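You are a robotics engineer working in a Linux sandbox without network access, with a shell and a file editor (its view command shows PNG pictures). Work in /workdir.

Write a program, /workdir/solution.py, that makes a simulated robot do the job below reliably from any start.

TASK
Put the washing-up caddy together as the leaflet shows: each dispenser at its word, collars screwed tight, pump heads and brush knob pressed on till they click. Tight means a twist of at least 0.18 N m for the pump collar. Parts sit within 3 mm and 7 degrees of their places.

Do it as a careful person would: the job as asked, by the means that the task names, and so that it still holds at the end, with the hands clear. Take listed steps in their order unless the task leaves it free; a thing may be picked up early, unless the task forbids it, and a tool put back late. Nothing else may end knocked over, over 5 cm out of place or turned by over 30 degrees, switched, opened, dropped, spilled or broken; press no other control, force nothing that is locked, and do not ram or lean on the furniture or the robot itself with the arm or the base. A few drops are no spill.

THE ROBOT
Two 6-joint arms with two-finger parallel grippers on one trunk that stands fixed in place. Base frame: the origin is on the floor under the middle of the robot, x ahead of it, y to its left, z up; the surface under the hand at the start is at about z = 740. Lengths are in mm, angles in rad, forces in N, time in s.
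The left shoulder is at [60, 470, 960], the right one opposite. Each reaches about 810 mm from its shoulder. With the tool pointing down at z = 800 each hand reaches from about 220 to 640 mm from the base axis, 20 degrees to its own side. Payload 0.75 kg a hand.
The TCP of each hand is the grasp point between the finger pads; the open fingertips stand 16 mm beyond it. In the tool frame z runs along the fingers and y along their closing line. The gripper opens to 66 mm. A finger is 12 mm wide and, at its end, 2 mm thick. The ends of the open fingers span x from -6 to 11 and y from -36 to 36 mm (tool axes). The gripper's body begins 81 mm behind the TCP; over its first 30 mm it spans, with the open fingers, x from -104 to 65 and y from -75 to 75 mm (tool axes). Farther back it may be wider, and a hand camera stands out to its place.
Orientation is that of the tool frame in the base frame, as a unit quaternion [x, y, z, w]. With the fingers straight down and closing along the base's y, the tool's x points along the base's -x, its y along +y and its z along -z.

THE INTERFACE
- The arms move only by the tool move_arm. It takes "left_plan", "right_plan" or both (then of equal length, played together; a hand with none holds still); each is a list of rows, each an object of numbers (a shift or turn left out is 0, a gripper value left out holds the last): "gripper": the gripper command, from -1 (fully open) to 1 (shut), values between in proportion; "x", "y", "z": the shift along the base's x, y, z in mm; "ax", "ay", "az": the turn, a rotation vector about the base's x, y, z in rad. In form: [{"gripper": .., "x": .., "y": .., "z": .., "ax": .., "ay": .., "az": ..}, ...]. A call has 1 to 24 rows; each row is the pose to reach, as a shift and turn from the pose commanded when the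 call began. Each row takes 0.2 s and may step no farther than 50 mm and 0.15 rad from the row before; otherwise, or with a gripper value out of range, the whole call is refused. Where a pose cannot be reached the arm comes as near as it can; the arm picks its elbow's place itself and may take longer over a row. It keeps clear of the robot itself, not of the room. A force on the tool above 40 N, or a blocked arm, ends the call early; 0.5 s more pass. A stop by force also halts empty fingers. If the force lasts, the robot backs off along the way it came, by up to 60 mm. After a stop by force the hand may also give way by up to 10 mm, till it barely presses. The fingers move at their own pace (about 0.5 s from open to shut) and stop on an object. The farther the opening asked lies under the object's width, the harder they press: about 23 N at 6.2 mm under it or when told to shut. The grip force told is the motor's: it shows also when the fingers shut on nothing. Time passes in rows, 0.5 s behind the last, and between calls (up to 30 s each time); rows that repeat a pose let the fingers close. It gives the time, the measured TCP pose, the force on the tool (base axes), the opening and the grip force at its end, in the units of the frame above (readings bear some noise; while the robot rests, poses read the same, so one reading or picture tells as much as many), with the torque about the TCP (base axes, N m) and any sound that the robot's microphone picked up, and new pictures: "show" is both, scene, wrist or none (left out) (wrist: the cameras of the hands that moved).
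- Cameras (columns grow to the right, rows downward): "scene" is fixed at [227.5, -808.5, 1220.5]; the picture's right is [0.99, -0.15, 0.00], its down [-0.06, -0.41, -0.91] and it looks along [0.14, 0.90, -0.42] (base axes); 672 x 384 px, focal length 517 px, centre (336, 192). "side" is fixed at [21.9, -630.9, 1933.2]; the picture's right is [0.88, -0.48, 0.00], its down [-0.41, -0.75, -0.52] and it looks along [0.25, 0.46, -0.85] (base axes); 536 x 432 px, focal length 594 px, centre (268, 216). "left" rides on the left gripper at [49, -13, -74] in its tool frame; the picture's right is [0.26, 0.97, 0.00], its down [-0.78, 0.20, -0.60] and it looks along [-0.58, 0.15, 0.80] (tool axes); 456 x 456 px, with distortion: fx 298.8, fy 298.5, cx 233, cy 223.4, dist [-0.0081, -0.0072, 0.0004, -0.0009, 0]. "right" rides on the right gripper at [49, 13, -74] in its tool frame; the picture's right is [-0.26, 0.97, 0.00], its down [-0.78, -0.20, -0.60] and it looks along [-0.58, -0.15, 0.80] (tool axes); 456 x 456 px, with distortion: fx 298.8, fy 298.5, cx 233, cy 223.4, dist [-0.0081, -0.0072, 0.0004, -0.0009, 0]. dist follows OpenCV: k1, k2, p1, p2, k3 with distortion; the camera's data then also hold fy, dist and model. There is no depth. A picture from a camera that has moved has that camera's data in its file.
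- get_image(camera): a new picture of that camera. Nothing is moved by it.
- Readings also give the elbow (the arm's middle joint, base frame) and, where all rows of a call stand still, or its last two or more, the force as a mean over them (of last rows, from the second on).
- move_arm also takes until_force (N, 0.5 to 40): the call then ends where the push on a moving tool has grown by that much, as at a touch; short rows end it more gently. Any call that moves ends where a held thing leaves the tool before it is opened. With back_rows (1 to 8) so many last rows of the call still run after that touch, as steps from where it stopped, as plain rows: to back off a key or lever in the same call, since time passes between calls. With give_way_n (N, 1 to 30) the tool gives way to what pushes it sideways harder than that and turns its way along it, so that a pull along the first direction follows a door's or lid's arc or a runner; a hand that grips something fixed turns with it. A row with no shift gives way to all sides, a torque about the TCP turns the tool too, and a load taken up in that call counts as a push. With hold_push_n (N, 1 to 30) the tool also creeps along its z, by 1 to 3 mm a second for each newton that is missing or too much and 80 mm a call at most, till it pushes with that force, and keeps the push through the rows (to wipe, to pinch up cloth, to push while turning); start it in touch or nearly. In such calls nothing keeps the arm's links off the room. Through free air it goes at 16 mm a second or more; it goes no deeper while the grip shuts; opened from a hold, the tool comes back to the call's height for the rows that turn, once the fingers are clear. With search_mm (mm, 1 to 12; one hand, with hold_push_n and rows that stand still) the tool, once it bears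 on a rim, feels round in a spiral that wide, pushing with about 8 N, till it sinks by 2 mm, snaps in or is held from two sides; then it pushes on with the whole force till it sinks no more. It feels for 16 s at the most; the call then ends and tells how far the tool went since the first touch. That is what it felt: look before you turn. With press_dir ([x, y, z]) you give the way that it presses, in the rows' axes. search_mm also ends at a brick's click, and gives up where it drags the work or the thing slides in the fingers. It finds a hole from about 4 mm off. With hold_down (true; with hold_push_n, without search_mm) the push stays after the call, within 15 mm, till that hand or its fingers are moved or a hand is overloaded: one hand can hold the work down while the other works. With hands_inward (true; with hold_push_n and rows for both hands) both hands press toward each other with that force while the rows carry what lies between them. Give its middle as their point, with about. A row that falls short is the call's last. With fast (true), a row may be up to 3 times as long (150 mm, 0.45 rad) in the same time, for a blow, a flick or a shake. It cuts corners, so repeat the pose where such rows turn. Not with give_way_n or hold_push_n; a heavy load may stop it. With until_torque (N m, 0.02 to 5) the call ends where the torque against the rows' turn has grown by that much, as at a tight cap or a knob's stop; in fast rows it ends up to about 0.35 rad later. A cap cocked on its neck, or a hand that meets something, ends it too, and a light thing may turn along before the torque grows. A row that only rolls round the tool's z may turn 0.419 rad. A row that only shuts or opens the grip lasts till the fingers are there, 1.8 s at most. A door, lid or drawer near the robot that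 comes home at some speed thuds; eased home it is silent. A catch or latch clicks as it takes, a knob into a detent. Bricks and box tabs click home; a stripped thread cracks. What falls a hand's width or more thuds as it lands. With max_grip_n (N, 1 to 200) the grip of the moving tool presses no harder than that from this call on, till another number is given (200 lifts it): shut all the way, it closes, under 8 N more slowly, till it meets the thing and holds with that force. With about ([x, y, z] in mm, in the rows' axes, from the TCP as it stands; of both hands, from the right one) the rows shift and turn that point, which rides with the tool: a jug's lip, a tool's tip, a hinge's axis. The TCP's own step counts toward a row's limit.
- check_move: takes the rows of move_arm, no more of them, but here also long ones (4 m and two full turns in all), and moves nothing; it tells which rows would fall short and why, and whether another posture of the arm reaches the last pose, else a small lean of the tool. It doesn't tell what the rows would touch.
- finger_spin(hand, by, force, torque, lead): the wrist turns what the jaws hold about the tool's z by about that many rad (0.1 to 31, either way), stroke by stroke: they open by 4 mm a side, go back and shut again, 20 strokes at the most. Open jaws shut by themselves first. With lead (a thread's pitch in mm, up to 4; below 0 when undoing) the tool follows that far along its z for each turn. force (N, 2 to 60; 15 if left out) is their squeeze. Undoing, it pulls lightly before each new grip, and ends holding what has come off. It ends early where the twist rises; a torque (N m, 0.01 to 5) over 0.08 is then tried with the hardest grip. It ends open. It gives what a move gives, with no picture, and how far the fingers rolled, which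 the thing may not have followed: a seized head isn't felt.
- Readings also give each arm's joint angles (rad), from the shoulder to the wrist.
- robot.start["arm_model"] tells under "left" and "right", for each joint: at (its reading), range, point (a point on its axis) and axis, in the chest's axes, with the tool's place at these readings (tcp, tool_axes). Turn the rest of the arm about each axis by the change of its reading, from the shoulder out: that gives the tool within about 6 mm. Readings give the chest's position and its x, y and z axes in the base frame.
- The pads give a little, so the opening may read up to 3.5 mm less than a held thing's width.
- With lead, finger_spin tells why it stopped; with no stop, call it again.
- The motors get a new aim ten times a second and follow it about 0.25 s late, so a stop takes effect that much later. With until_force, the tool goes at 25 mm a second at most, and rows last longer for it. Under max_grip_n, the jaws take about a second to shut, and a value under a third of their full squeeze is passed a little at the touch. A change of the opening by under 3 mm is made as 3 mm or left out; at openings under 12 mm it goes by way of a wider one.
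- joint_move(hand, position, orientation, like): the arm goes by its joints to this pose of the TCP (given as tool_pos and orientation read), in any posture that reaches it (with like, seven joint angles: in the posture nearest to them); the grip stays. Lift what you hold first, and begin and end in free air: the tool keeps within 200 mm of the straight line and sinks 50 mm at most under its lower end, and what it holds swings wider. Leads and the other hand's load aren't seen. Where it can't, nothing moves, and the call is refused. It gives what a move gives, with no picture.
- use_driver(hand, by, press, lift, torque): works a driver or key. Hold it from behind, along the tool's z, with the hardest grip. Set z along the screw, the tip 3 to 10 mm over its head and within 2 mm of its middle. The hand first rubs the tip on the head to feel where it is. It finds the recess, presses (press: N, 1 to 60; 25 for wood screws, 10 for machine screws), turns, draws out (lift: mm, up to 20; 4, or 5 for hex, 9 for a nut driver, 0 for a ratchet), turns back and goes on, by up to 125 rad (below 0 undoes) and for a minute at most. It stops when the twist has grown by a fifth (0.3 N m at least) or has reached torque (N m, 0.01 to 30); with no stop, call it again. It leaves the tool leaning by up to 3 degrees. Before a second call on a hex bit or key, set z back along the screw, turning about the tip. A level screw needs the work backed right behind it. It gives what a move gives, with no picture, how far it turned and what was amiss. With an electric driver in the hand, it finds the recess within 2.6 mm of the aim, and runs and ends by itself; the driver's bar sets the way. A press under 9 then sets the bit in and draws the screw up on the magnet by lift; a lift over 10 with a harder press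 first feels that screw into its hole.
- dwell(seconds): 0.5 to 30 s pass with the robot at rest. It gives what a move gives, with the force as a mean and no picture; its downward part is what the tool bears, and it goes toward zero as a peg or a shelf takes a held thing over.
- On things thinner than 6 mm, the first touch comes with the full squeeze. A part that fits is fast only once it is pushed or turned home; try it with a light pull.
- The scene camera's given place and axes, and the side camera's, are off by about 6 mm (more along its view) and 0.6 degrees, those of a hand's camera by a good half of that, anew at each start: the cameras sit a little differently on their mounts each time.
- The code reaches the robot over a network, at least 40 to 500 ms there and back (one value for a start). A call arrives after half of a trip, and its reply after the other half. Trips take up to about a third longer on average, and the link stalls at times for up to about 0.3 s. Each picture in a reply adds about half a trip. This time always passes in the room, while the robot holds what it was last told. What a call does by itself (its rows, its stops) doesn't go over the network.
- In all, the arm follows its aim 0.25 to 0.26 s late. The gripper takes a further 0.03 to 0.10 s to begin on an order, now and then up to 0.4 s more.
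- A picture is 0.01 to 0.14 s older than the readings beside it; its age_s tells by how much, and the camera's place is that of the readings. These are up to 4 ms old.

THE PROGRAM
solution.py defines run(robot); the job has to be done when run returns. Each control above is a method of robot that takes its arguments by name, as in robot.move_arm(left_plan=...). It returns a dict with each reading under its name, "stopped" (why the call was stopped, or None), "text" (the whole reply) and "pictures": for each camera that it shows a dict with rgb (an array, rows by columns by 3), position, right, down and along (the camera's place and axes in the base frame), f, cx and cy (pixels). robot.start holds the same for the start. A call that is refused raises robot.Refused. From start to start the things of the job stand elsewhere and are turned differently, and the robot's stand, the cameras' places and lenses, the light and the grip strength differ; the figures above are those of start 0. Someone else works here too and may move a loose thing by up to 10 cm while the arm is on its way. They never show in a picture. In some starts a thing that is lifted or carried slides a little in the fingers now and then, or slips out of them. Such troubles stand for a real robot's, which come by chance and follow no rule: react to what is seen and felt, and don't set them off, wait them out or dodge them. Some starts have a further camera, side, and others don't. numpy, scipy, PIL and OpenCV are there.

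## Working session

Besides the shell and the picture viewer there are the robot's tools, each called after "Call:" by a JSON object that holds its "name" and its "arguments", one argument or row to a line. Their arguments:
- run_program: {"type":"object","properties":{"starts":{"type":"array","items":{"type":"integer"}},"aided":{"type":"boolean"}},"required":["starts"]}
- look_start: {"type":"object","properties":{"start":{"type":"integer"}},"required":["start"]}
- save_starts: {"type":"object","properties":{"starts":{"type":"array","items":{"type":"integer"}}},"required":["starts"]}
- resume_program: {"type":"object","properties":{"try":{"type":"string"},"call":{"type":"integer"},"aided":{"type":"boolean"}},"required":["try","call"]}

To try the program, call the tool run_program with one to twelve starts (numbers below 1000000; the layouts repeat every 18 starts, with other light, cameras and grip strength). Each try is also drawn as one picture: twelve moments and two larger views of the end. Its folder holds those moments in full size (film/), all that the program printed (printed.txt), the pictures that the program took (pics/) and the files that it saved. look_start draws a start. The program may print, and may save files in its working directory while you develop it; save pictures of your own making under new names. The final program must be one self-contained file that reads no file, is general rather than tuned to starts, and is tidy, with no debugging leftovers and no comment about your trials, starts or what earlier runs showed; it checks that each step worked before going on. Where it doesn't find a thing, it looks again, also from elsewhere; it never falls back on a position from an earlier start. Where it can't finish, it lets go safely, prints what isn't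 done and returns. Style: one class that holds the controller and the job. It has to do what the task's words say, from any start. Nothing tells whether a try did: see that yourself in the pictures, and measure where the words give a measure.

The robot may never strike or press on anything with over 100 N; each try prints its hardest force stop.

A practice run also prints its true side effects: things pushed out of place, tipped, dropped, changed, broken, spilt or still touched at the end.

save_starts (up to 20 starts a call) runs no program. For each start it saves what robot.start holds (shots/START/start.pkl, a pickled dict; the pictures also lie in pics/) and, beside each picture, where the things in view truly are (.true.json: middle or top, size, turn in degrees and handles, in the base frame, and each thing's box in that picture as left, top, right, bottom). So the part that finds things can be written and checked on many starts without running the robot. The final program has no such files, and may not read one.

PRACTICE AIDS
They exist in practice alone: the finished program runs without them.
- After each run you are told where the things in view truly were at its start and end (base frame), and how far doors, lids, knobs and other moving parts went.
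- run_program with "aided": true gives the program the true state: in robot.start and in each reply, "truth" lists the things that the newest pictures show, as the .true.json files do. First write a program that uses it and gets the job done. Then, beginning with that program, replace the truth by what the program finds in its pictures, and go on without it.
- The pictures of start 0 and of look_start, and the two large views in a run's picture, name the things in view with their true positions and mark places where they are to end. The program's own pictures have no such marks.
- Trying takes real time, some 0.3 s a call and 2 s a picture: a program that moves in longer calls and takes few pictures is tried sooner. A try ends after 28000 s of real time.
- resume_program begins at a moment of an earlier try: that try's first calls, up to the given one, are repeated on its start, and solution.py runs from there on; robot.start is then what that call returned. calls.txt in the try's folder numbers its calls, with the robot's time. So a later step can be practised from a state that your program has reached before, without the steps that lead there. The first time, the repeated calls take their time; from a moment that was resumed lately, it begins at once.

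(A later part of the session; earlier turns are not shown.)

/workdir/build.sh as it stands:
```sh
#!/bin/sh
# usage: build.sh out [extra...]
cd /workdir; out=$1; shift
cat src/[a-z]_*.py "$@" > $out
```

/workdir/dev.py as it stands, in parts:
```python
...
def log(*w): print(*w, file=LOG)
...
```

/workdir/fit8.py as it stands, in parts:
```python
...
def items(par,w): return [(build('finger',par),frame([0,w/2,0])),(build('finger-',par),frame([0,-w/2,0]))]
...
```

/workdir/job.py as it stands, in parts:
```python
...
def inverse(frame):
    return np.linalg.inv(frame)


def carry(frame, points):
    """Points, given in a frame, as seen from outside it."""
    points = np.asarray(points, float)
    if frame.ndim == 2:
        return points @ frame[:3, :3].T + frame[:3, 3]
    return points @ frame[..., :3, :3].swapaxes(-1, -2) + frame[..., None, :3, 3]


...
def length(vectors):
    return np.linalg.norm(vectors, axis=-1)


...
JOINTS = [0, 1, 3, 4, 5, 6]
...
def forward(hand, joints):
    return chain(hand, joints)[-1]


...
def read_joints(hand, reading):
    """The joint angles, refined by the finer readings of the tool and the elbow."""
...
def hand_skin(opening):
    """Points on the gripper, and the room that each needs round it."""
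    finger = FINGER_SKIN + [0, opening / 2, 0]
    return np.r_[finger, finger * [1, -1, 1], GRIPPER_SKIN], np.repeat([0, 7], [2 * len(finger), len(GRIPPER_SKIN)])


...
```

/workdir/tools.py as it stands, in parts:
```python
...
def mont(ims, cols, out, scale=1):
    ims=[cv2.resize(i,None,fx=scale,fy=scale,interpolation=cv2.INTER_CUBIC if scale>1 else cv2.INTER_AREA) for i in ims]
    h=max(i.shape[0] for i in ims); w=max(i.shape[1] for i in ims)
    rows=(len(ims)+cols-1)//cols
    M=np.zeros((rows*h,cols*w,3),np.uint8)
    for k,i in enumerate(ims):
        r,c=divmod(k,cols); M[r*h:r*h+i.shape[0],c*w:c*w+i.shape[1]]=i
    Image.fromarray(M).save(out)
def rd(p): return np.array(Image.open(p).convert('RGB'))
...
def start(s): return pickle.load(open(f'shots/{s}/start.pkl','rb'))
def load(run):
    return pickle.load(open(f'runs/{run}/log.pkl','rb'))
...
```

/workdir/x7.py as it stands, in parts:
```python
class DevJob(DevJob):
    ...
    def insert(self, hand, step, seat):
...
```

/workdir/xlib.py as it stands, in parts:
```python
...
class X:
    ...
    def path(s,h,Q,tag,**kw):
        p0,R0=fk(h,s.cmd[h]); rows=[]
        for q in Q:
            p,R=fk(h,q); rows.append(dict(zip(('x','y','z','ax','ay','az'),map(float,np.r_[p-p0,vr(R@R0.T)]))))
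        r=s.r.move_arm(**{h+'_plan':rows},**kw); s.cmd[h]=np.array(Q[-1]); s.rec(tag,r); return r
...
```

```bash
cd /workdir; cat > t38.py <<'E'
import tools, numpy as np, glob, os, re
np.set_printoptions(suppress=True,linewidth=200,precision=2)
for d in sorted(glob.glob('runs/*')):
    if not os.path.exists(d+'/log.pkl'): continue
    try: L=tools.load(os.path.basename(d))
    except Exception as e: continue
    hits=[(i,r) for i,r in enumerate(L) if 'out of reach' in r.get('text','')]
    if hits:
        print(d,len(hits))
        for i,r in hits[:4]:
            l=[x for x in r['text'].split('\n') if 'out of reach' in x][0]
            h=l.split()[0]
            print('   ',i,r[h+'_tool_pos'],r[h+'_orientation'],l[50:200])
L=tools.load('034_start5'); print([k for k in L[144]])
E
python t38.py; cat src/f_plan.py
```

```text
runs/003_start0 4
    0 [643.6, 163.0, 1024.6] [0.003, 0.955, -0.004, 0.296] rm can: row 7 (row 7: the arm is stretched; short by 3.0 mm and 0.0 rad)
    3 [609.2, 112.5, 944.6] [0.003, 0.973, 0.002, 0.229] rm can: row 3 (row 3: the arm is stretched; short by 15.0 mm and 0.017 rad)
    7 [637.1, -153.1, 1020.1] [-0.006, 0.956, 0.004, 0.292] arm can: row 8 (row 8: the arm is stretched; short by 10.0 mm and 0.017 rad)
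    10 [603.6, -103.1, 946.7] [-0.002, 0.973, 0.003, 0.232] arm can: row 3 (row 3: the arm is stretched; short by 21.0 mm and 0.035 rad)
runs/008_start3 1
    4 [231.5, -72.3, 983.7] [-0.481, 0.743, 0.259, 0.387] arm can: row 12 (row 12: the arm can't take that pose from this posture; short by 10.0 mm and 0.052 rad)
runs/028_start12 1
    396 [488.9, -48.5, 868.3] [-0.519, 0.834, 0.095, 0.161] arm can: row 1 (row 1: the arm can't take that pose from this posture; short by 0.0 mm and 0.052 rad)
runs/030_start32 2
    677 [513.8, 75.7, 1026.6] [0.654, 0.745, 0.0, 0.135] rm can: row 2 (row 2: the arm is stretched; short by 22.0 mm and 0.035 rad)
    678 [515.0, 75.6, 1008.0] [0.655, 0.747, 0.0, 0.118] rm can: row 1 (row 1: the arm is stretched; short by 7.0 mm and 0.035 rad)
runs/030_start35 1
    262 [467.3, 208.5, 866.9] [-0.221, 0.975, 0.003, -0.017] rm can: row 1 (row 1: the arm can't take that pose from this posture; short by 0.0 mm and 0.052 rad)
runs/032_start45 1
    673 [416.0, -38.7, 1057.7] [-0.209, 0.954, -0.185, 0.112] rm can: row 1 (row 1: the arm is stretched; short by 11.0 mm and 0.0 rad)
runs/033_start48 1
    387 [490.4, -46.6, 869.0] [-0.475, 0.859, 0.089, 0.169] arm can: row 1 (row 1: the arm can't take that pose from this posture; short by 0.0 mm and 0.052 rad)
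runs/034_start2 1
    428 [213.4, 23.9, 764.5] [0.033, 0.999, -0.005, 0.004] arm can: row 6 (row 6: the arm would meet the robot's body; short by 4.0 mm and 0.0 rad)
runs/034_start3 1
    494 [301.7, 43.2, 804.4] [0.956, 0.137, 0.256, -0.042] arm can: row 3 (row 3: the arm would meet the robot's body; short by 6.0 mm and 0.0 rad)
runs/034_start5 52
    144 [221.8, 84.2, 821.0] [0.823, 0.567, -0.003, -0.015] rm can: row 3 (row 3: the arm would meet the robot's body; short by 5.0 mm and 0.0 rad)
    146 [221.7, 84.5, 820.5] [0.824, 0.566, -0.005, -0.015] rm can: row 3 (row 3: the arm would meet the robot's body; short by 5.0 mm and 0.0 rad)
    149 [222.0, 85.7, 820.1] [0.824, 0.566, -0.003, -0.017] rm can: row 3 (row 3: the arm would meet the robot's body; short by 11.0 mm and 0.0 rad)
    166 [218.7, 92.1, 826.2] [0.824, 0.566, 0.002, -0.028] rm can: row 5 (row 5: the arm would meet the robot's body; short by 6.0 mm and 0.0 rad)
['stopped', 'text', 'clock', 'left_tool_pos', 'left_orientation', 'left_force', 'left_wrist_torque', 'left_grip_width', 'left_grip_force', 'left_joint angles', 'left_elbow', 'left hand out of reach, approached as far as the arm can', 'right_tool_pos', 'right_orientation', 'right_force', 'right_wrist_torque', 'right_grip_width', 'right_grip_force', 'right_joint angles', 'right_elbow', "left joints allow a turn about the tool's z of", 'chest position', 'chest axes', 'truth', 'pictures', 'call', 'wall', 'cpu', 'n', 'aim', 'hand', 'follow']

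    # ------------------------------------------------------------ planning

    def held(self, hand):
        return next((part for part in self.parts.values() if part.parent is self.tools[hand]), None)

    def holder(self, part):
        return next((hand for hand in HANDS if self.held(hand) is part), None)

    def hand_points(self, hand, joints, opening, load=None):
        """Points on the forearm, the gripper and its load in the room, and the room that each needs."""
        arm = self.arms[hand]
        frames = chain(hand, joints + arm.offsets)
        points, padding = hand_skin(opening)
        if load:
            points = np.r_[points, carry(load.frame, load.kind.skin)]
        forearm = np.linspace(frames[2][..., :3, 3], frames[4][..., :3, 3], 9, axis=-2)
        points = np.concatenate([forearm, carry(frames[6], points)], -2)
        return carry(arm.parent.frame, points), np.r_[[42] * 9, padding, np.zeros(len(load.kind.skin) if load else 0)]

    def clearance(self, points, padding, *but):
        """The least room that the points have, for each posture; up to 30 mm."""
        room = np.minimum(points[..., 2] - TABLE + 5 - padding, 30)
        padding = np.broadcast_to(padding, room.shape)
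        x, y, z = np.moveaxis(points, -1, 0).copy()
        for part in self.known(*but):
            frame = self.place(part)
            bulk = carry(frame, part.kind.skin)
            low, high = bulk.min(0) - 30 - padding.max(), bulk.max(0) + 30 + padding.max()
            near = (x > low[0]) & (x < high[0]) & (y > low[1]) & (y < high[1]) & (z < high[2])
            near[near] = length(np.maximum(abs(points[near] - (low + high) / 2) - np.ptp(bulk, axis=0) / 2, 0)) \
                < room[near] + padding[near]
            solids = part.kind.towers if lean(frame) < 0.2 and not self.holder(part) else part.kind.solids
            gap = gaps(solids, carry(inverse(frame), points[near])) - padding[near]
            room[near] = np.minimum(room[near], gap)
        return room.min(-1)

    def trespass(self, points):
        """Whether, in each posture, points come low down beside the job's parts, where other things may stand."""
        beside = (points[..., 1] < self.flanks[0]) | (points[..., 1] > self.flanks[1])
        return (beside & (points[..., 2] < TABLE + 160)).any(-1)

    def strain(self, hand, frames):
        """How awkward these poses of the tool are for the arm; infinite if out of reach."""
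        joints = self.postures(hand, frames)
        margins = np.minimum(joints - JOINT_LOW, JOINT_HIGH - joints) / JOINT_MARGIN
        strain = 3 * np.exp(-margins / 2.5).sum(-1) + 0.15 * joints[..., 3] ** 2 + 0.05 * joints[..., 5] ** 2
        return np.where(margins.min(-1) > 0, strain + RISKY * (margins.min(-1) < 1), np.inf)

    def costs(self, hand, part, frames, opening, rise):
        """How hard it is to hold a part with these poses of the tool, coming from above."""
        costs = np.maximum(self.strain(hand, frames), self.strain(hand, raised(frames, rise)))
        costs += (np.arccos(np.clip(-frames[..., 2, 2], -1, 1)) / 0.9) ** 2
        for bump in self.bumps:
            costs += RISKY * (length(length((frames - bump) * [1, 1, 1, 1 / 150])) < 1)
        able = np.isfinite(costs)
        if able.any():
            points, padding = self.hand_points(hand, self.postures(hand, frames[able]), opening)
            if self.fallen(part):
                points, padding = np.hstack([points, points - 70 * frames[able, None, :3, 2]]), np.tile(padding, 2)
            room = self.clearance(points, padding, part)
            costs[able] += np.where(room > -3, 2.5 * np.exp(-room / 4) + RISKY * (room < 0.5), np.inf)
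            costs[able] += RISKY / 2 * self.trespass(points)
        return costs

    def grasp_costs(self, part, frames, rise, play, slants=1):
        """The costs of the grasps on a part at these poses: by pose, hand, slant, grip, azimuth and tilt."""
        kind = part.kind
        handicaps = kind.handicaps(*way_up(frames[0]))[:slants]
        costs = np.array([[handicaps] * len(HANDS)] * len(frames))
        for slant, grip in np.argwhere(np.isfinite(handicaps).any((2, 3))):
            able = np.isfinite(handicaps[slant, grip])
            tools = (frames[:, None] @ kind.grasps[slant, grip, able]).reshape(-1, 4, 4)
            _, first, again = np.unique(tools.round(3), return_index=True, return_inverse=True, axis=0)
            for side, hand in enumerate(HANDS):
                each = self.costs(hand, part, tools[first], min(kind.widths[grip] + play, 66), rise)
                costs[:, side, slant, grip, able] += each[again].reshape(len(frames), -1)
        return costs

    def spot_costs(self, part, spot):
        """The costs of the grasps on a part that stands at a spot, for each turn of it."""
        return self.grasp_costs(part, spot @ NOTCHES, self.lift_of(part), part.kind.play)

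    def pick_costs(self, part):
        play = self.finger_play(part)
        slants = None if play == part.kind.play else 1
        return self.grasp_costs(part, self.place(part)[None], self.lift_of(part), play, slants)[0]

    def finger_play(self, part):
        """How much wider than a part the fingers open to take it; less where there may be little room."""
        if self.holder(part):
            return 12
        return 10 if self.fallen(part) else 8 if self.lineage(part)[0].name == "base" else part.kind.play

    def seats(self, step):
        """A step's seat in all the turns that look alike."""
        return step.seat @ NOTCHES[::ROUND // self.parts[step.part].kind.turns]

    def seat_costs(self, step):
        """The costs of the grasps for putting a part on its seat, whichever way round is best."""
        with self.foreseeing(step):
            goals = self.place(self.parts[step.host]) @ self.seats(step)
            return self.grasp_costs(self.parts[step.part], goals, step.mouths[0][0] + 25, step.play).min(0)

    def lift_of(self, part):
        """How far a part is lifted to come free."""
        return 90 if part.name in HOLES and lean(self.place(part)) < 0.5 else 25

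    @contextmanager
    def foreseeing(self, step):
        """Within this block the steps before this one count as done."""
        with self.supposing():
            for earlier in STEPS[:[other.part for other in STEPS].index(step.part)]:
                if earlier.part not in self.done:
                    self.lodge(self.parts[earlier.part], self.parts[earlier.host], earlier.seat)
            yield

    def spots(self, part, shunned):
        """A few free places on the table, among the parts but not near the shunned ones, for setting a part down."""
        cells = FLOOR[::5, ::5].reshape(-1, 2)
        for other in shunned:
            cells = cells[length(cells - other.frame[:2, 3]) > 200]
        cells = cells[[cv2.pointPolygonTest(self.work_area, tuple(cell), True) > -15 for cell in cells]]
        points = np.c_[cells, np.full(len(cells), TABLE + 5)]
        room = np.min([gaps(other.kind.towers, carry(inverse(self.place(other)), points))
                       for other in self.known(part)], 0) - length(part.kind.skin[:, :2]).max()
        reach = np.sort([length(cells - SHOULDER[hand][:2]) for hand in HANDS], 0)
        worth, spots = np.minimum(room, 40) - 0.3 * np.maximum(reach[0], 540) - 0.05 * np.maximum(reach[1], 600), []
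        for cell in cells[room > 10][np.argsort(-worth[room > 10])]:
            if len(spots) < 8 and all(length(cell - spot[:2, 3]) > 70 for spot in spots):
                spots.append(pose([*cell, TABLE]))
        return spots

    def detours(self, step, there, shunned=()):
        """Spots on the table, each with the costs of going on to the seat from each turn of the part on it."""
        part = self.parts[step.part]
        for spot in self.spots(part, shunned):
            with self.foreseeing(step):
                onward = np.minimum([(there + up).min() for up in self.spot_costs(part, spot)], 3 * RISKY)
            yield spot, onward + length((spot - self.place(part))[:2, 3]) / 1000

    @staticmethod
    def cheapest(part, costs, **more):
        """The grasp of least cost, with the pose in which the open fingers meet the part."""
        kind = part.kind
        side, slant, grip, azimuth, tilt = np.unravel_index(costs.argmin(), costs.shape)
        grasp, meet = kind.grasps[[0, slant], grip, azimuth, tilt]
        return Record(**dict(dict(cost=costs.min(), hand=HANDS[side], width=kind.widths[grip], grasp=grasp, meet=meet,
                                  spot=None, relay=False), **more))

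    def plan_meeting(self, part, given, there):
        """How the other hand best takes over a part from a given grasp, and the part's pose as it does."""
        kind, taker = part.kind, OTHER[given.hand]
        costs = there.copy()
        if part.name not in HOLES:
            costs = np.minimum(costs, kind.handicaps(*UP)[0] + RISKY + (TILTS / 0.9) ** 2)
        costs[HANDS.index(given.hand)] = np.inf
        costs[:, :, kind.grasps[0, ..., :3, 2] @ given.grasp[:3, 2] > 0.6] = np.inf
        costs[..., np.degrees(TILTS).round() % 15 > 0] = np.inf
        best = self.cheapest(part, costs + np.inf)
        while costs.min() + 1 < best.cost:
            taken = self.cheapest(part, costs)
            costs.flat[costs.argmin()] = np.inf
            between = inverse(given.grasp) @ taken.grasp
            room = min(hand_room(between, given.width + 14, taken.width + 12),
                       hand_room(inverse(between), taken.width + 12, given.width + 14))
            taken.cost += 5 * np.exp(-room / 4)
            if room < 2.5 or taken.cost + 1 > best.cost:
                continue
            across = unit(given.grasp[:3, 2] - taken.grasp[:3, 2]) * SIDE[taker]
            ahead = unit(np.cross(given.grasp[:3, 2] + taken.grasp[:3, 2] + [1e-3, 2e-3, 3e-3], across))
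            middle = np.eye(4)
            middle[:3] = np.c_[ahead, across, np.cross(ahead, across), taken.grasp[:3, 3]]
            frames = MEETINGS @ inverse(middle)
            strains = (MEETINGS[:, 2, 3] - 1020) / 300
            for plan in (given, taken):
                tools = frames @ plan.grasp
                strains += np.maximum(self.strain(plan.hand, tools), self.strain(plan.hand, tools @ pose([0, 0, -120])))
            taken.cost, taken.spot = taken.cost + strains.min(), frames[strains.argmin()]
            best = min(best, taken, key=lambda plan: plan.cost)
        return best

    def relays(self, part, here, there, bound):
        """Ways to take a part so as to pass it to the other hand, as far as they may cost less than a bound."""
        costs = np.where(np.degrees(TILTS).round() % 15 > 0, np.inf, here)
        while costs.min() + min(there.min(), RISKY) + DETOUR + 1 < bound:
            given = self.cheapest(part, costs, relay=True)
            side, _, grip, azimuth, tilt = np.unravel_index(costs.argmin(), costs.shape)
            costs[side, :, grip, slice(None) if part.kind.turns == ROUND else azimuth, tilt] = np.inf
            given.cost += self.plan_meeting(part, given, there).cost + DETOUR
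            bound = min(bound, given.cost)
            yield given

    def plan(self, step, aside=False, shunned=()):
        """How to take a part: straight to its seat, or first aside to a spot on the table, or to the other hand."""
        part = self.parts[step.part]
        here, there = self.pick_costs(part), self.seat_costs(step)
        plans = [self.cheapest(part, here + (np.inf if aside else there))]
        if plans[0].cost > here.min() + there.min() + DETOUR + 0.5 and part.name not in HOLES:
            for spot, onward in self.detours(step, there, shunned):
                plans += [self.cheapest(part, here + down + rest + DETOUR, spot=spot @ turn)
                          for down, rest, turn in zip(self.spot_costs(part, spot), onward, NOTCHES)]
        if self.fallen(part):
            plans.append(self.cheapest(part, here + 3 * RISKY))
        if self.fallen(part) or part.name in HOLES:
            plans += self.relays(part, here, there, min(plan.cost for plan in plans))
        best = min(plans, key=lambda plan: plan.cost)
        if best.cost == np.inf:
            raise Missing(part, "is out of the hands' reach")
        return best

    def plan_strokes(self, collar):
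        """The hand and the last grasp with which a collar is best turned, and how far one stroke turns it."""
        lowest = pose(carry(self.place(collar.parent), [0, 0, TIGHT_AT - 4]))
        costs = np.maximum.accumulate(self.grasp_costs(collar, lowest @ NOTCHES[:11], 40, 10))
        plans = [self.cheapest(collar, costs[count] + 6 / count, sweep=count * NOTCH) for count in range(2, 11)]
        best = min(plans, key=lambda plan: plan.cost)
        if best.cost == np.inf:
            raise Mishap("there is no way to turn the " + collar.name)
        return best

    def in_the_way(self):
        """The step of a part that had better be set aside now, and the parts that it would keep the hands from."""
        loose = [step for step in STEPS if self.parts[step.part].parent is None]
        for step in loose:
            part = self.parts[step.part]
            with self.foreseeing(step):
                later = self.pick_costs(part).min()
            if later < 2:
                continue
            options = [(self.pick_costs(part).min() + DETOUR, step, [])]
            for other in loose:
                neighbour = self.parts[other.part]
                if 0 < length(neighbour.frame[:2, 3] - part.frame[:2, 3]) < 190:
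                    with self.supposing():
                        neighbour.found = False
                        freed = self.pick_costs(part).min()
                    options.append((freed + self.pick_costs(neighbour).min() + 2 * DETOUR, other, [part]))
            cost, first, shunned = min(options, key=lambda option: option[0])
            if cost < later:
                return first, shunned
        return None, []
```

```bash
cd /workdir; cat src/a_geometry.py; grep -n "def hand_skin" -A28 src/b_shapes.py; ls runs/034_start5/film | head -20
```

```text
"""Puts the washing-up caddy together as its leaflet shows.

The outlines of the parts are fitted to the pictures of the hand cameras. One Kalman filter
holds the places of all parts and the errors of both arms, so every look also calibrates the
arm that takes it. Lengths are in mm, angles in rad; a pose is a 4 x 4 matrix.
"""
from contextlib import contextmanager, suppress
from functools import lru_cache
from types import SimpleNamespace as Record

import cv2
import numpy as np
from scipy.spatial.transform import Rotation

cv2.setNumThreads(1)

TABLE = 740.0
UP = np.array([0.0, 0, 1])
HANDS = ("left", "right")
OTHER = {"left": "right", "right": "left"}
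SIDE = {"left": 1, "right": -1}


# ---------------------------------------------------------------- poses

def pose(shift=(0, 0, 0), turn=(0, 0, 0)):
    """The pose, or stack of poses, with this shift and rotation vector."""
    shift, turn = np.broadcast_arrays(np.asarray(shift, float), np.asarray(turn, float))
    out = np.tile(np.eye(4), shift.shape[:-1] + (1, 1))
    matrices = Rotation.from_rotvec(turn.reshape(-1, 3).copy()).as_matrix()
    out[..., :3, :3] = matrices.reshape(shift.shape + (3,))
    out[..., :3, 3] = shift
    return out


def spin(axis, angle):
    """A turn, or stack of turns, about the x (0), y (1) or z (2) axis."""
    out = np.tile(np.eye(4), np.shape(angle) + (1, 1))
    i, j = (axis + 1) % 3, (axis + 2) % 3
    out[..., i, i] = out[..., j, j] = np.cos(angle)
    out[..., j, i], out[..., i, j] = np.sin(angle), -np.sin(angle)
    return out


def twist(step):
    return pose(step[..., :3], step[..., 3:])


def untwist(frame):
    return np.r_[frame[:3, 3], Rotation.from_matrix(frame[:3, :3]).as_rotvec()]


def inverse(frame):
    return np.linalg.inv(frame)


def carry(frame, points):
    """Points, given in a frame, as seen from outside it."""
    points = np.asarray(points, float)
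    if frame.ndim == 2:
        return points @ frame[:3, :3].T + frame[:3, 3]
    return points @ frame[..., :3, :3].swapaxes(-1, -2) + frame[..., None, :3, 3]


def adjoint(frame):
    """Maps a small motion, given in a frame, to the same motion as seen from outside it."""
    turn = frame[:3, :3]
    return np.block([[turn, np.cross(frame[:3, 3], turn.T).T], [np.zeros((3, 3)), turn]])


def raised(frame, height):
    return pose([0, 0, height]) @ frame


def heading(frame):
    return np.arctan2(frame[1, 0], frame[0, 0])


def lean(frame):
    return np.arccos(np.clip(frame[..., 2, 2], -1, 1))


def way_up(frame):
    """The room's z as seen from a frame, rounded."""
    return frame[2, :3].round(2) if lean(frame) > 0.12 else UP


def stands(frame):
    return lean(frame) < 0.06 and frame[2, 3] < TABLE + 3


def upright(frame, height=TABLE):
    return pose([frame[0, 3], frame[1, 3], height], [0, 0, heading(frame)])


def length(vectors):
    return np.linalg.norm(vectors, axis=-1)


def unit(vectors):
    return vectors / np.maximum(length(vectors), 1e-9)[..., None]


def wrap(angle, period=2 * np.pi):
    return (angle + period / 2) % period - period / 2


def pointing(place, azimuth, tilt=0):
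    """A tool pose: fingers down, camera looking toward the azimuth, fingertips tilted that way."""
    return pose(place) @ spin(2, azimuth) @ spin(1, np.pi - tilt)


# ---------------------------------------------------------------- the arms

SHOULDER = {hand: np.array([60.0, 470.0 * SIDE[hand], 960.0]) for hand in HANDS}
UPPER_ARM, FOREARM, TOOL = np.array([59.55, 0, 300.0]), 300.0, 199.8
JOINTS = [0, 1, 3, 4, 5, 6]
JOINT_LOW = np.array([-3.0, -1.7, 0.42, -2.0, 0.1, -2.95])
JOINT_HIGH = np.array([3.0, 1.215, 2.9, 2.0, 2.1, 2.95])
JOINT_MARGIN = np.array([0.06, 0.025, 0.06, 0.06, 0.06, 0.06])
FRICTION = np.array([2.7, 13.0, 8.0, 1.7, 2.3, 4.5]) / 1000
STIFFNESS = np.array([300, 320, 350, 60, 100, 10]) * 1000.0
LINKS = pose([[0, 0, 0], [0, 0, 0], UPPER_ARM, [0, 0, FOREARM], [0, 0, 0], [0, 0, 0], [0, 0, TOOL]])
AXES = (2, 1, 1, 2, 1, 2)


def senses(hand):
    return np.array([-SIDE[hand] if axis == 2 else 1 for axis in AXES])


def chain(hand, joints):
    """The frames of the six joints and of the tool."""
    frames, frame = [], pose(SHOULDER[hand])
    for link, axis, angle in zip(LINKS, AXES, np.moveaxis(joints * senses(hand), -1, 0)):
        frame = frame @ link @ spin(axis, angle)
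        frames.append(frame)
    return frames + [frame @ LINKS[6]]


def forward(hand, joints):
    return chain(hand, joints)[-1]


def jacobian(hand, joints, point):
    """How each joint shifts a point that rides on the tool, and how it turns the tool."""
    frames = chain(hand, joints)
    axes = np.array([frame[:3, axis] for frame, axis in zip(frames, AXES)]) * senses(hand)[:, None]
    return np.c_[np.cross(axes, [point - frame[:3, 3] for frame in frames[:6]]), axes].T


def backward(hand, tool):
    """The joints for a tool pose or a stack of them; NaN where it is out of reach."""
    wrist = tool[..., :3, 3] - TOOL * tool[..., :3, 2] - SHOULDER[hand]
    upper, crook = length(UPPER_ARM), np.arctan2(UPPER_ARM[0], UPPER_ARM[2])
    cosine = (length(wrist) ** 2 - upper ** 2 - FOREARM ** 2) / (2 * upper * FOREARM)
    bend = np.where(abs(cosine) <= 1, np.arccos(np.clip(cosine, -1, 1)), np.nan)
    waist = np.arctan2(wrist[..., 1], wrist[..., 0])
    shoulder = (np.arctan2(length(wrist[..., :2]), wrist[..., 2]) - crook
                - np.arctan2(FOREARM * np.sin(bend), upper + FOREARM * np.cos(bend)))
    rest = spin(1, -shoulder - bend - crook) @ spin(2, -waist) @ tool
    joints = [waist, shoulder, bend + crook, np.arctan2(rest[..., 1, 2], rest[..., 0, 2]),
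              np.arccos(np.clip(rest[..., 2, 2], -1, 1)), np.arctan2(rest[..., 2, 1], -rest[..., 2, 0])]
    return np.stack(joints, -1) * senses(hand)


def read_joints(hand, reading):
    """The joint angles, refined by the finer readings of the tool and the elbow."""
    joints = np.array(reading[hand + "_joint angles"])[JOINTS]
    frames = chain(hand, joints)
    tool, elbow = frames[6], frames[2][:3, 3]
    turn = Rotation.from_quat(reading[hand + "_orientation"]) * Rotation.from_matrix(tool[:3, :3]).inv()
    slopes = np.vstack([jacobian(hand, joints, tool[:3, 3]),
                        jacobian(hand, joints, elbow)[:3] * [1, 1, 0, 0, 0, 0], np.eye(6)])
    misses = np.r_[reading[hand + "_tool_pos"] - tool[:3, 3], turn.as_rotvec(),
                   reading[hand + "_elbow"] - elbow, np.zeros(6)]
    noise = np.repeat([0.07, 0.0006, 0.3, 0.0006], [3, 3, 3, 6])
    return joints + np.linalg.lstsq(slopes / noise[:, None], misses / noise, rcond=None)[0]


def sag(hand, joints):
    """How far the joints sink from their aim under the arm's weight."""
    frames = chain(hand, joints)
    ahead = frames[0][..., :2, 0]
    elbow, wrist = (((frames[i][..., :2, 3] - SHOULDER[hand][:2]) * ahead).sum(-1) for i in (2, 3))
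    out = np.zeros(np.shape(joints))
    out[..., 1], out[..., 2], out[..., 4] = 4.2e-5 * elbow + 2.4e-5 * wrist, 1e-5 * (wrist - elbow), 0.005
    return out


148:def hand_skin(opening):
149-    """Points on the gripper, and the room that each needs round it."""
150-    finger = FINGER_SKIN + [0, opening / 2, 0]
151-    return np.r_[finger, finger * [1, -1, 1], GRIPPER_SKIN], np.repeat([0, 7], [2 * len(finger), len(GRIPPER_SKIN)])
152-
153-
154-def hand_solids(opening):
155-    sections = FINGER_SKIN[:-1].reshape(-1, 4, 3) + [0, opening / 2, 0]
156-    pieces = np.concatenate([sections[:-1], sections[1:]], 1)
157-    finger = np.c_[(pieces.max(1) + pieces.min(1)) / 2, np.ptp(pieces, axis=1) / 2, np.zeros(len(pieces))]
158-    return np.r_[finger, finger * [1, -1, 1, 1, 1, 1, 1], GRIPPER]
159-
160-
161-def hand_room(frame, own, other):
162-    """The room between a hand and another that has this pose relative to it, given their openings."""
163-    points, padding = hand_skin(other)
164-    return (gaps(hand_solids(own), carry(frame, points)) - 2 * padding).min()
165-
166-
167-def grip_at(point, width, closing="", handicap=0):
168-    """A place to hold a part; the fingers close along its x, y or z axis, or else any way across z."""
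169-    frames = pose(point) @ spin(0, np.pi / 2 * (closing == "z")) @ NOTCHES
170-    square = abs(frames[:, "xyz".find(closing), 1]) > 0.999 if closing else np.ones(ROUND, bool)
171-    return Record(frames=frames, square=square, width=width, handicap=handicap)
172-
173-
174-def sort(lofts, solids, rims, turns, grips=(), rests=(), crease=62, swing=np.pi, apart=(7, 7), doubt=2.5, play=14,
175-         skews=(0,), rolls=(0,)):
176-    """A kind of part: its looks, its bulk, the level rims that show from above, its symmetry and its grips.
00_0s.png
01_26s.png
02_54s.png
03_78s.png
04_133s.png
05_198s.png
06_295s.png
07_365s.png
08_497s.png
09_646s.png
10_872s.png
11_1036s.png
```

View /workdir/runs/034_start5/film.png

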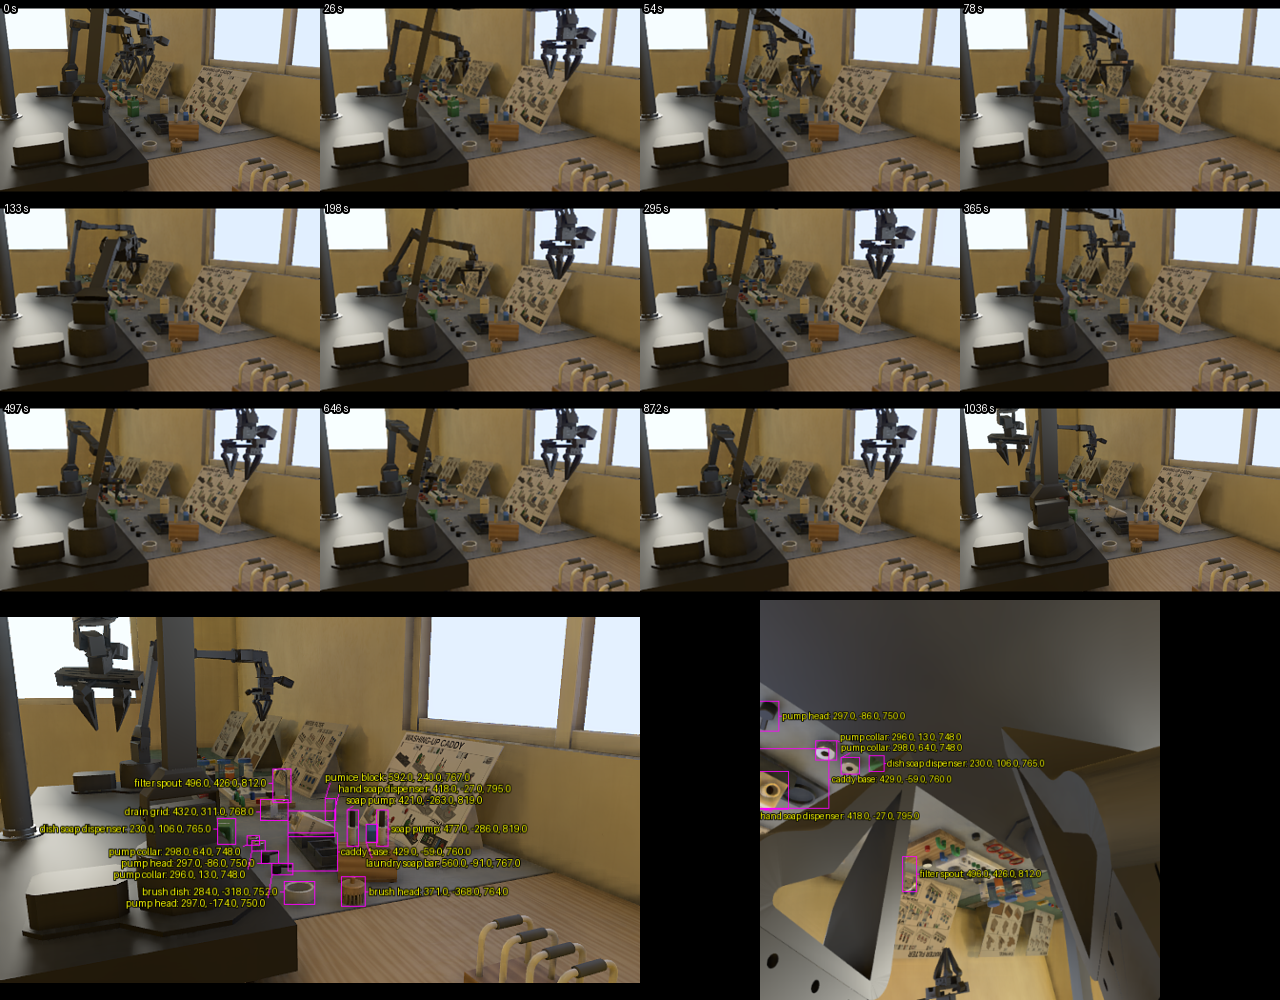

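```bash
cd /workdir; python - <<'E'
import tools,cv2
a=tools.rd('start0/pics/000_scene.png'); b=tools.rd('start0/pics/000_side.png')
import pickle
s=tools.start(0)
a=s['pictures']['scene']['rgb']; b=s['pictures']['side']['rgb']
import numpy as np
g=lambda x:(255*(x/255.)**0.6).astype('uint8')
tools.mont([g(a),g(b)],2,'v/deck.png',1.6)
print(a.shape,b.shape)
E
sed -n 120,147p src/b_shapes.py
```

```text
(384, 672, 3) (432, 536, 3)

def finger_loft(sign):
    sections = [(0, 0, 18, 18, -80), (-22, 22, 9.5, 29, -80), (-22, 33.4, 7.6, 29, -61),
                (-22.8, 33.4, 6.7, 28.2, -51.7), (-20.75, 19.2, 5.3, 25.2, -37.9),
                (-1.73, 8.23, 0.1, 1.76, 16), (3, 3, 1, 1, 16)]
    loft = np.array([[(near, outer, z), (far, outer, z), (far, inner, z), (near, inner, z)]
                     for far, near, inner, outer, z in sections])
    return loft[:, ::sign] * [1, sign, 1]


@lru_cache(64)
def finger_pair(opening):
    return Record(shape=mesh([finger_loft(sign) + [0, sign * opening / 2, 0] for sign in (1, -1)], 180))


FINGER_SKIN = np.concatenate([np.linspace(finger_loft(1)[5], finger_loft(1)[4], 10).reshape(-1, 3),
                              np.linspace(finger_loft(1)[3], finger_loft(1)[1], 4).reshape(-1, 3), [[3, 1.8, 16]]])
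GRIPPER = np.array([slab(30, 75, -118, -81), slab(30, 26, -150, -92, -74), slab(14, 24, -92, -65, 51),
                    slab(34, 32, -235, -118)])
GRIPPER_SKIN = skin(GRIPPER, 22)
PAD = np.array([3.0, 0, 8])
ROUND = 24
NOTCH = 2 * np.pi / ROUND
NOTCHES = spin(2, np.arange(ROUND) * NOTCH)
TILTS = np.radians(np.r_[-165:-30:15, -30:70:5, 75:181:15])
DETOUR, RISKY = 1.0, 8.0
```

View /workdir/v/deck.png

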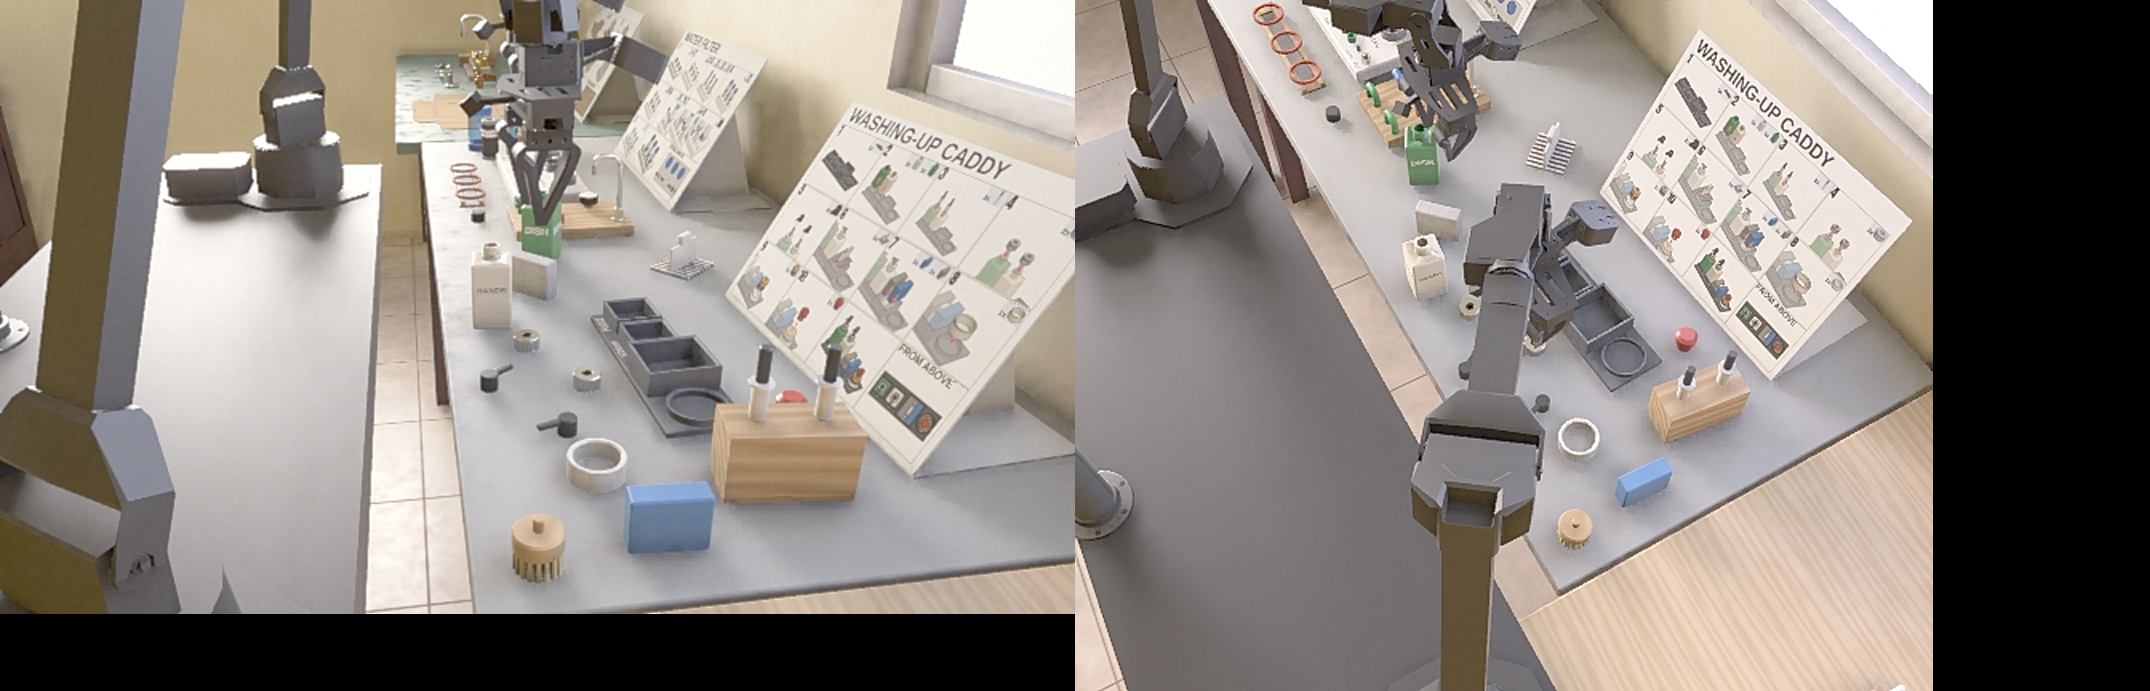

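```bash
cd /workdir; cat > t39.py <<'E'
from off import *
s=tools.start(0)
def plane(c,p,q):
    o,d1=tools.ray(c,*(np.array(p)/1.6)); _,d2=tools.ray(c,*(np.array(q)/1.6)); n=np.cross(d1,d2); n/=length(n); return n,n@o
n1,c1=plane(s['pictures']['scene'],(381,170),(366,610))
n2,c2=plane(s['pictures']['side'],(1226-1075,100),(1410-1075,415))
for y in (-300,0,300):
    print(y,np.linalg.solve([n1[[0,2]],n2[[0,2]]],[c1-n1[1]*y,c2-n2[1]*y]))
for run,idx in (('034_start2',[428]),('034_start3',[494]),('034_start5',[144,166])):
    L=tools.load(run)
    for i in idx:
        r=L[i]; h=r['hand']
        f=forward(h,read_joints(h,r)); P,pad=hand_skin(r[h+'_grip_width']); P=carry(f,P)
        for z in (830,850,870,890,910):
            m=P[:,2]<z
            print(run,i,z,P[m][P[m][:,0].argmin()] if m.any() else None)
        print(f[:3], r['text'].count('body'), r[h+'_elbow'], r[h+'_joint angles'])
E
export OMP_NUM_THREADS=1 OPENBLAS_NUM_THREADS=1; python t39.py
```

```text
-300 [184.14 877.39]
0 [179.96 867.9 ]
300 [175.77 858.4 ]
034_start2 428 830 [146.52   4.81 829.24]
034_start2 428 850 [146.43   4.94 842.74]
034_start2 428 870 [146.34   5.07 856.23]
034_start2 428 890 [146.34   5.07 856.23]
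034_start2 428 910 [146.34   5.07 856.23]
[[ -1.     0.07   0.01 213.39]
 [  0.07   1.    -0.01  23.88]
 [ -0.01  -0.01  -1.   764.5 ]] 1 [137.0, -219.9, 1119.0] [1.274, 0.829, 0.0, 1.283, -0.01, 1.037, 1.344]
034_start3 494 830 [250.49  85.93 827.22]
034_start3 494 850 [154.56  26.37 848.6 ]
034_start3 494 870 [145.29  23.47 865.31]
034_start3 494 890 [136.02  20.56 882.02]
034_start3 494 910 [136.02  20.56 882.02]
[[  0.83   0.28   0.48 301.69]
 [  0.24  -0.96   0.15  43.21]
 [  0.5   -0.01  -0.86 804.36]] 1 [132.1, -229.9, 1136.0] [1.278, 0.763, 0.0, 1.367, -0.62, 0.799, -1.758]
034_start5 144 830 [182.01  90.75 824.  ]
034_start5 144 850 [169.81  86.07 848.15]
034_start5 144 870 [163.71  83.72 860.22]
034_start5 144 890 [160.49  82.59 874.08]
034_start5 144 910 [142.9   81.24 903.76]
[[  0.36   0.93  -0.02 221.8 ]
 [  0.93  -0.36   0.02  84.22]
 [  0.01  -0.03  -1.   820.99]] 1 [133.0, 299.2, 1203.1] [1.168, 0.457, 0.0, 1.768, 0.016, 0.946, -0.778]
034_start5 166 830 [178.99  98.65 829.67]
034_start5 166 850 [169.95  94.66 847.73]
034_start5 166 870 [160.9   90.66 865.8 ]
034_start5 166 890 [157.77  89.15 879.64]
034_start5 166 910 [140.37  87.01 909.39]
[[  0.36   0.93  -0.03 218.74]
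 [  0.93  -0.36   0.05  92.1 ]
 [  0.04  -0.05  -1.   826.21]] 1 [131.0, 303.1, 1205.7] [1.169, 0.44, 0.0, 1.777, 0.009, 0.983, -0.775]
```

```bash
cd /workdir; cat > t39.py <<'E'
from off import *
rows=[]
for d in sorted(glob.glob('runs/0[23]*')):
    if not os.path.exists(d+'/log.pkl'): continue
    run=os.path.basename(d)
    if run=='034_start5': continue
    try: L=tools.load(run)
    except Exception: continue
    best=None
    for i,r in enumerate(L):
        h=r.get('hand')
        if not h or r[h+'_tool_pos'][0]>420: continue
        f=forward(h,np.array(r[h+'_joint angles'])[JOINTS]); P,pad=hand_skin(r[h+'_grip_width']); P=carry(f,P)
        gap=np.maximum(P[:,0]-180,P[:,2]-880); k=gap.argmin()
        if best is None or gap[k]<best[0]: best=(gap[k],run,i,P[k],carry(inverse(f),P[k]),'body' in r['text'])
    if best: rows.append(best)
for r in sorted(rows,key=lambda r:r[0])[:25]: print(*r)
E
export OMP_NUM_THREADS=1 OPENBLAS_NUM_THREADS=1; python t39.py; python - <<'E'
import sys; sys.path.insert(0,'/workdir')
import os; os.chdir('/workdir')
import tools
s=tools.start(0); print([k for k in s]); print(s['arm_model'].keys())
L=tools.load('034_start5')
for i in (144,146,149,166):
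    print([ (k,v) for k,v in L[i].items() if 'out of reach' in k], len(L[i]['call'][1]['left_plan']), L[i]['call'][1]['left_plan'][-1])
E
```

```text
-34.031863040911134 034_start2 428 [145.97   4.97 842.72] [ 65.  -24.  -78.5] True
-27.729757441967877 031_start1 167 [150.86  11.73 852.27] [  34.     10.67 -137.5 ] False
-26.75241365393987 030_start24 515 [153.25  48.03 849.22] [-104.     26.   -111.33] False
-26.039884422725095 032_start42 485 [153.96  47.25 848.78] [-104.     26.   -111.33] False
-25.711713482418133 034_start3 495 [154.29  26.4  846.54] [-104.    -26.   -111.33] False
-13.36817889084179 032_start47 504 [166.63  46.25 854.81] [-104.    -26.   -130.67] False
-12.173634239606656 033_start48 52 [167.83  71.34 865.3 ] [  34.   32. -157.] False
-11.561131731497994 030_start27 71 [168.44  73.48 865.96] [  30.   75. -118.] False
-11.41115861997153 028_start12 54 [168.59  70.82 864.66] [  34.   32. -157.] False
-10.836033538089737 033_start55 393 [169.16  95.6  861.74] [ 30.  75. -81.] False
-10.009813092062672 031_start9 72 [169.99  40.98 858.01] [  34.    32.  -137.5] False
-4.18242533575264 030_start29 516 [175.82  61.58 869.14] [-104.   26. -150.] False
-0.4726240212057746 032_start46 67 [170.62  58.53 879.53] [  34.    32.  -176.5] False
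0.11886722936219485 030_start28 69 [179.22  27.97 880.12] [  34.     10.67 -176.5 ] False
1.7647764731841562 034_start10 70 [179.23  16.46 881.76] [  34.    -10.67 -176.5 ] False
4.490816428258199 032_start45 102 [184.49  32.97 842.16] [ 65.  24. -92.] False
5.634348127909192 033_start49 494 [185.63  97.28 878.42] [  34.   32. -157.] False
6.071468526660965 030_start35 835 [186.07  99.47 869.37] [ -30.  -75. -118.] False
6.717775502574938 030_start31 495 [186.72  99.32 878.39] [  34.   32. -157.] False
8.455489342941974 030_start32 73 [187.76  51.89 888.46] [  34.   32. -196.] False
10.332964122819817 033_start58 427 [ 170.65 -208.51  890.33] [ 8.23 34.71 16.  ] False
12.459150484589486 033_start54 265 [177.08 276.29 892.46] [ -1.73 -32.9   16.  ] False
12.521349832732085 032_start38 483 [192.52  29.05 871.13] [-104.  -26. -150.] False
12.668215441568918 034_start0 331 [ 188.32 -210.88  892.67] [ 8.23 33.   16.  ] False
13.335466847356656 032_start41 340 [ 189.53 -188.33  893.34] [ 8.23 32.8  16.  ] False
['stopped', 'text', 'clock', 'left_tool_pos', 'left_orientation', 'left_force', 'left_wrist_torque', 'left_grip_width', 'left_grip_force', 'left_joint angles', 'left_elbow', 'right_tool_pos', 'right_orientation', 'right_force', 'right_wrist_torque', 'right_grip_width', 'right_grip_force', 'right_joint angles', 'right_elbow', 'chest position', 'chest axes', 'pictures', 'arm_model']
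dict_keys(['left', 'right'])
[('left hand out of reach, approached as far as the arm can', "row 3 (row 3: the arm would meet the robot's body; short by 5.0 mm and 0.0 rad)")] 4 {'x': 1.0765156853616418, 'y': 1.535838539055348, 'z': -41.01120189348501, 'ax': -0.0019321837985712008, 'ay': -0.0009718263786930687, 'az': 0.015293938077276817}
[('left hand out of reach, approached as far as the arm can', "row 3 (row 3: the arm would meet the robot's body; short by 5.0 mm and 0.0 rad)")] 4 {'x': -2.662785909027747, 'y': -1.3645566195480967, 'z': -3.5879460206510885, 'ax': -0.0022170813814456664, 'ay': 0.002479920436986337, 'az': -0.013739513566032615}
[('left hand out of reach, approached as far as the arm can', "row 3 (row 3: the arm would meet the robot's body; short by 11.0 mm and 0.0 rad)")] 7 {'x': -0.012100225488921978, 'y': -0.3698993605030836, 'z': -40.455456780812256, 'ax': -0.001214326139761856, 'ay': -0.0011123393766792969, 'az': -8.525900102604374e-05}
[('left hand out of reach, approached as far as the arm can', "row 5 (row 5: the arm would meet the robot's body; short by 6.0 mm and 0.0 rad)")] 5 {'x': 0.46277948875211905, 'y': 0.899947584258328, 'z': -45.275739935320644, 'ax': -0.0004593218041121778, 'ay': 0.00513672164089387, 'az': 0.006731754285668785}
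```

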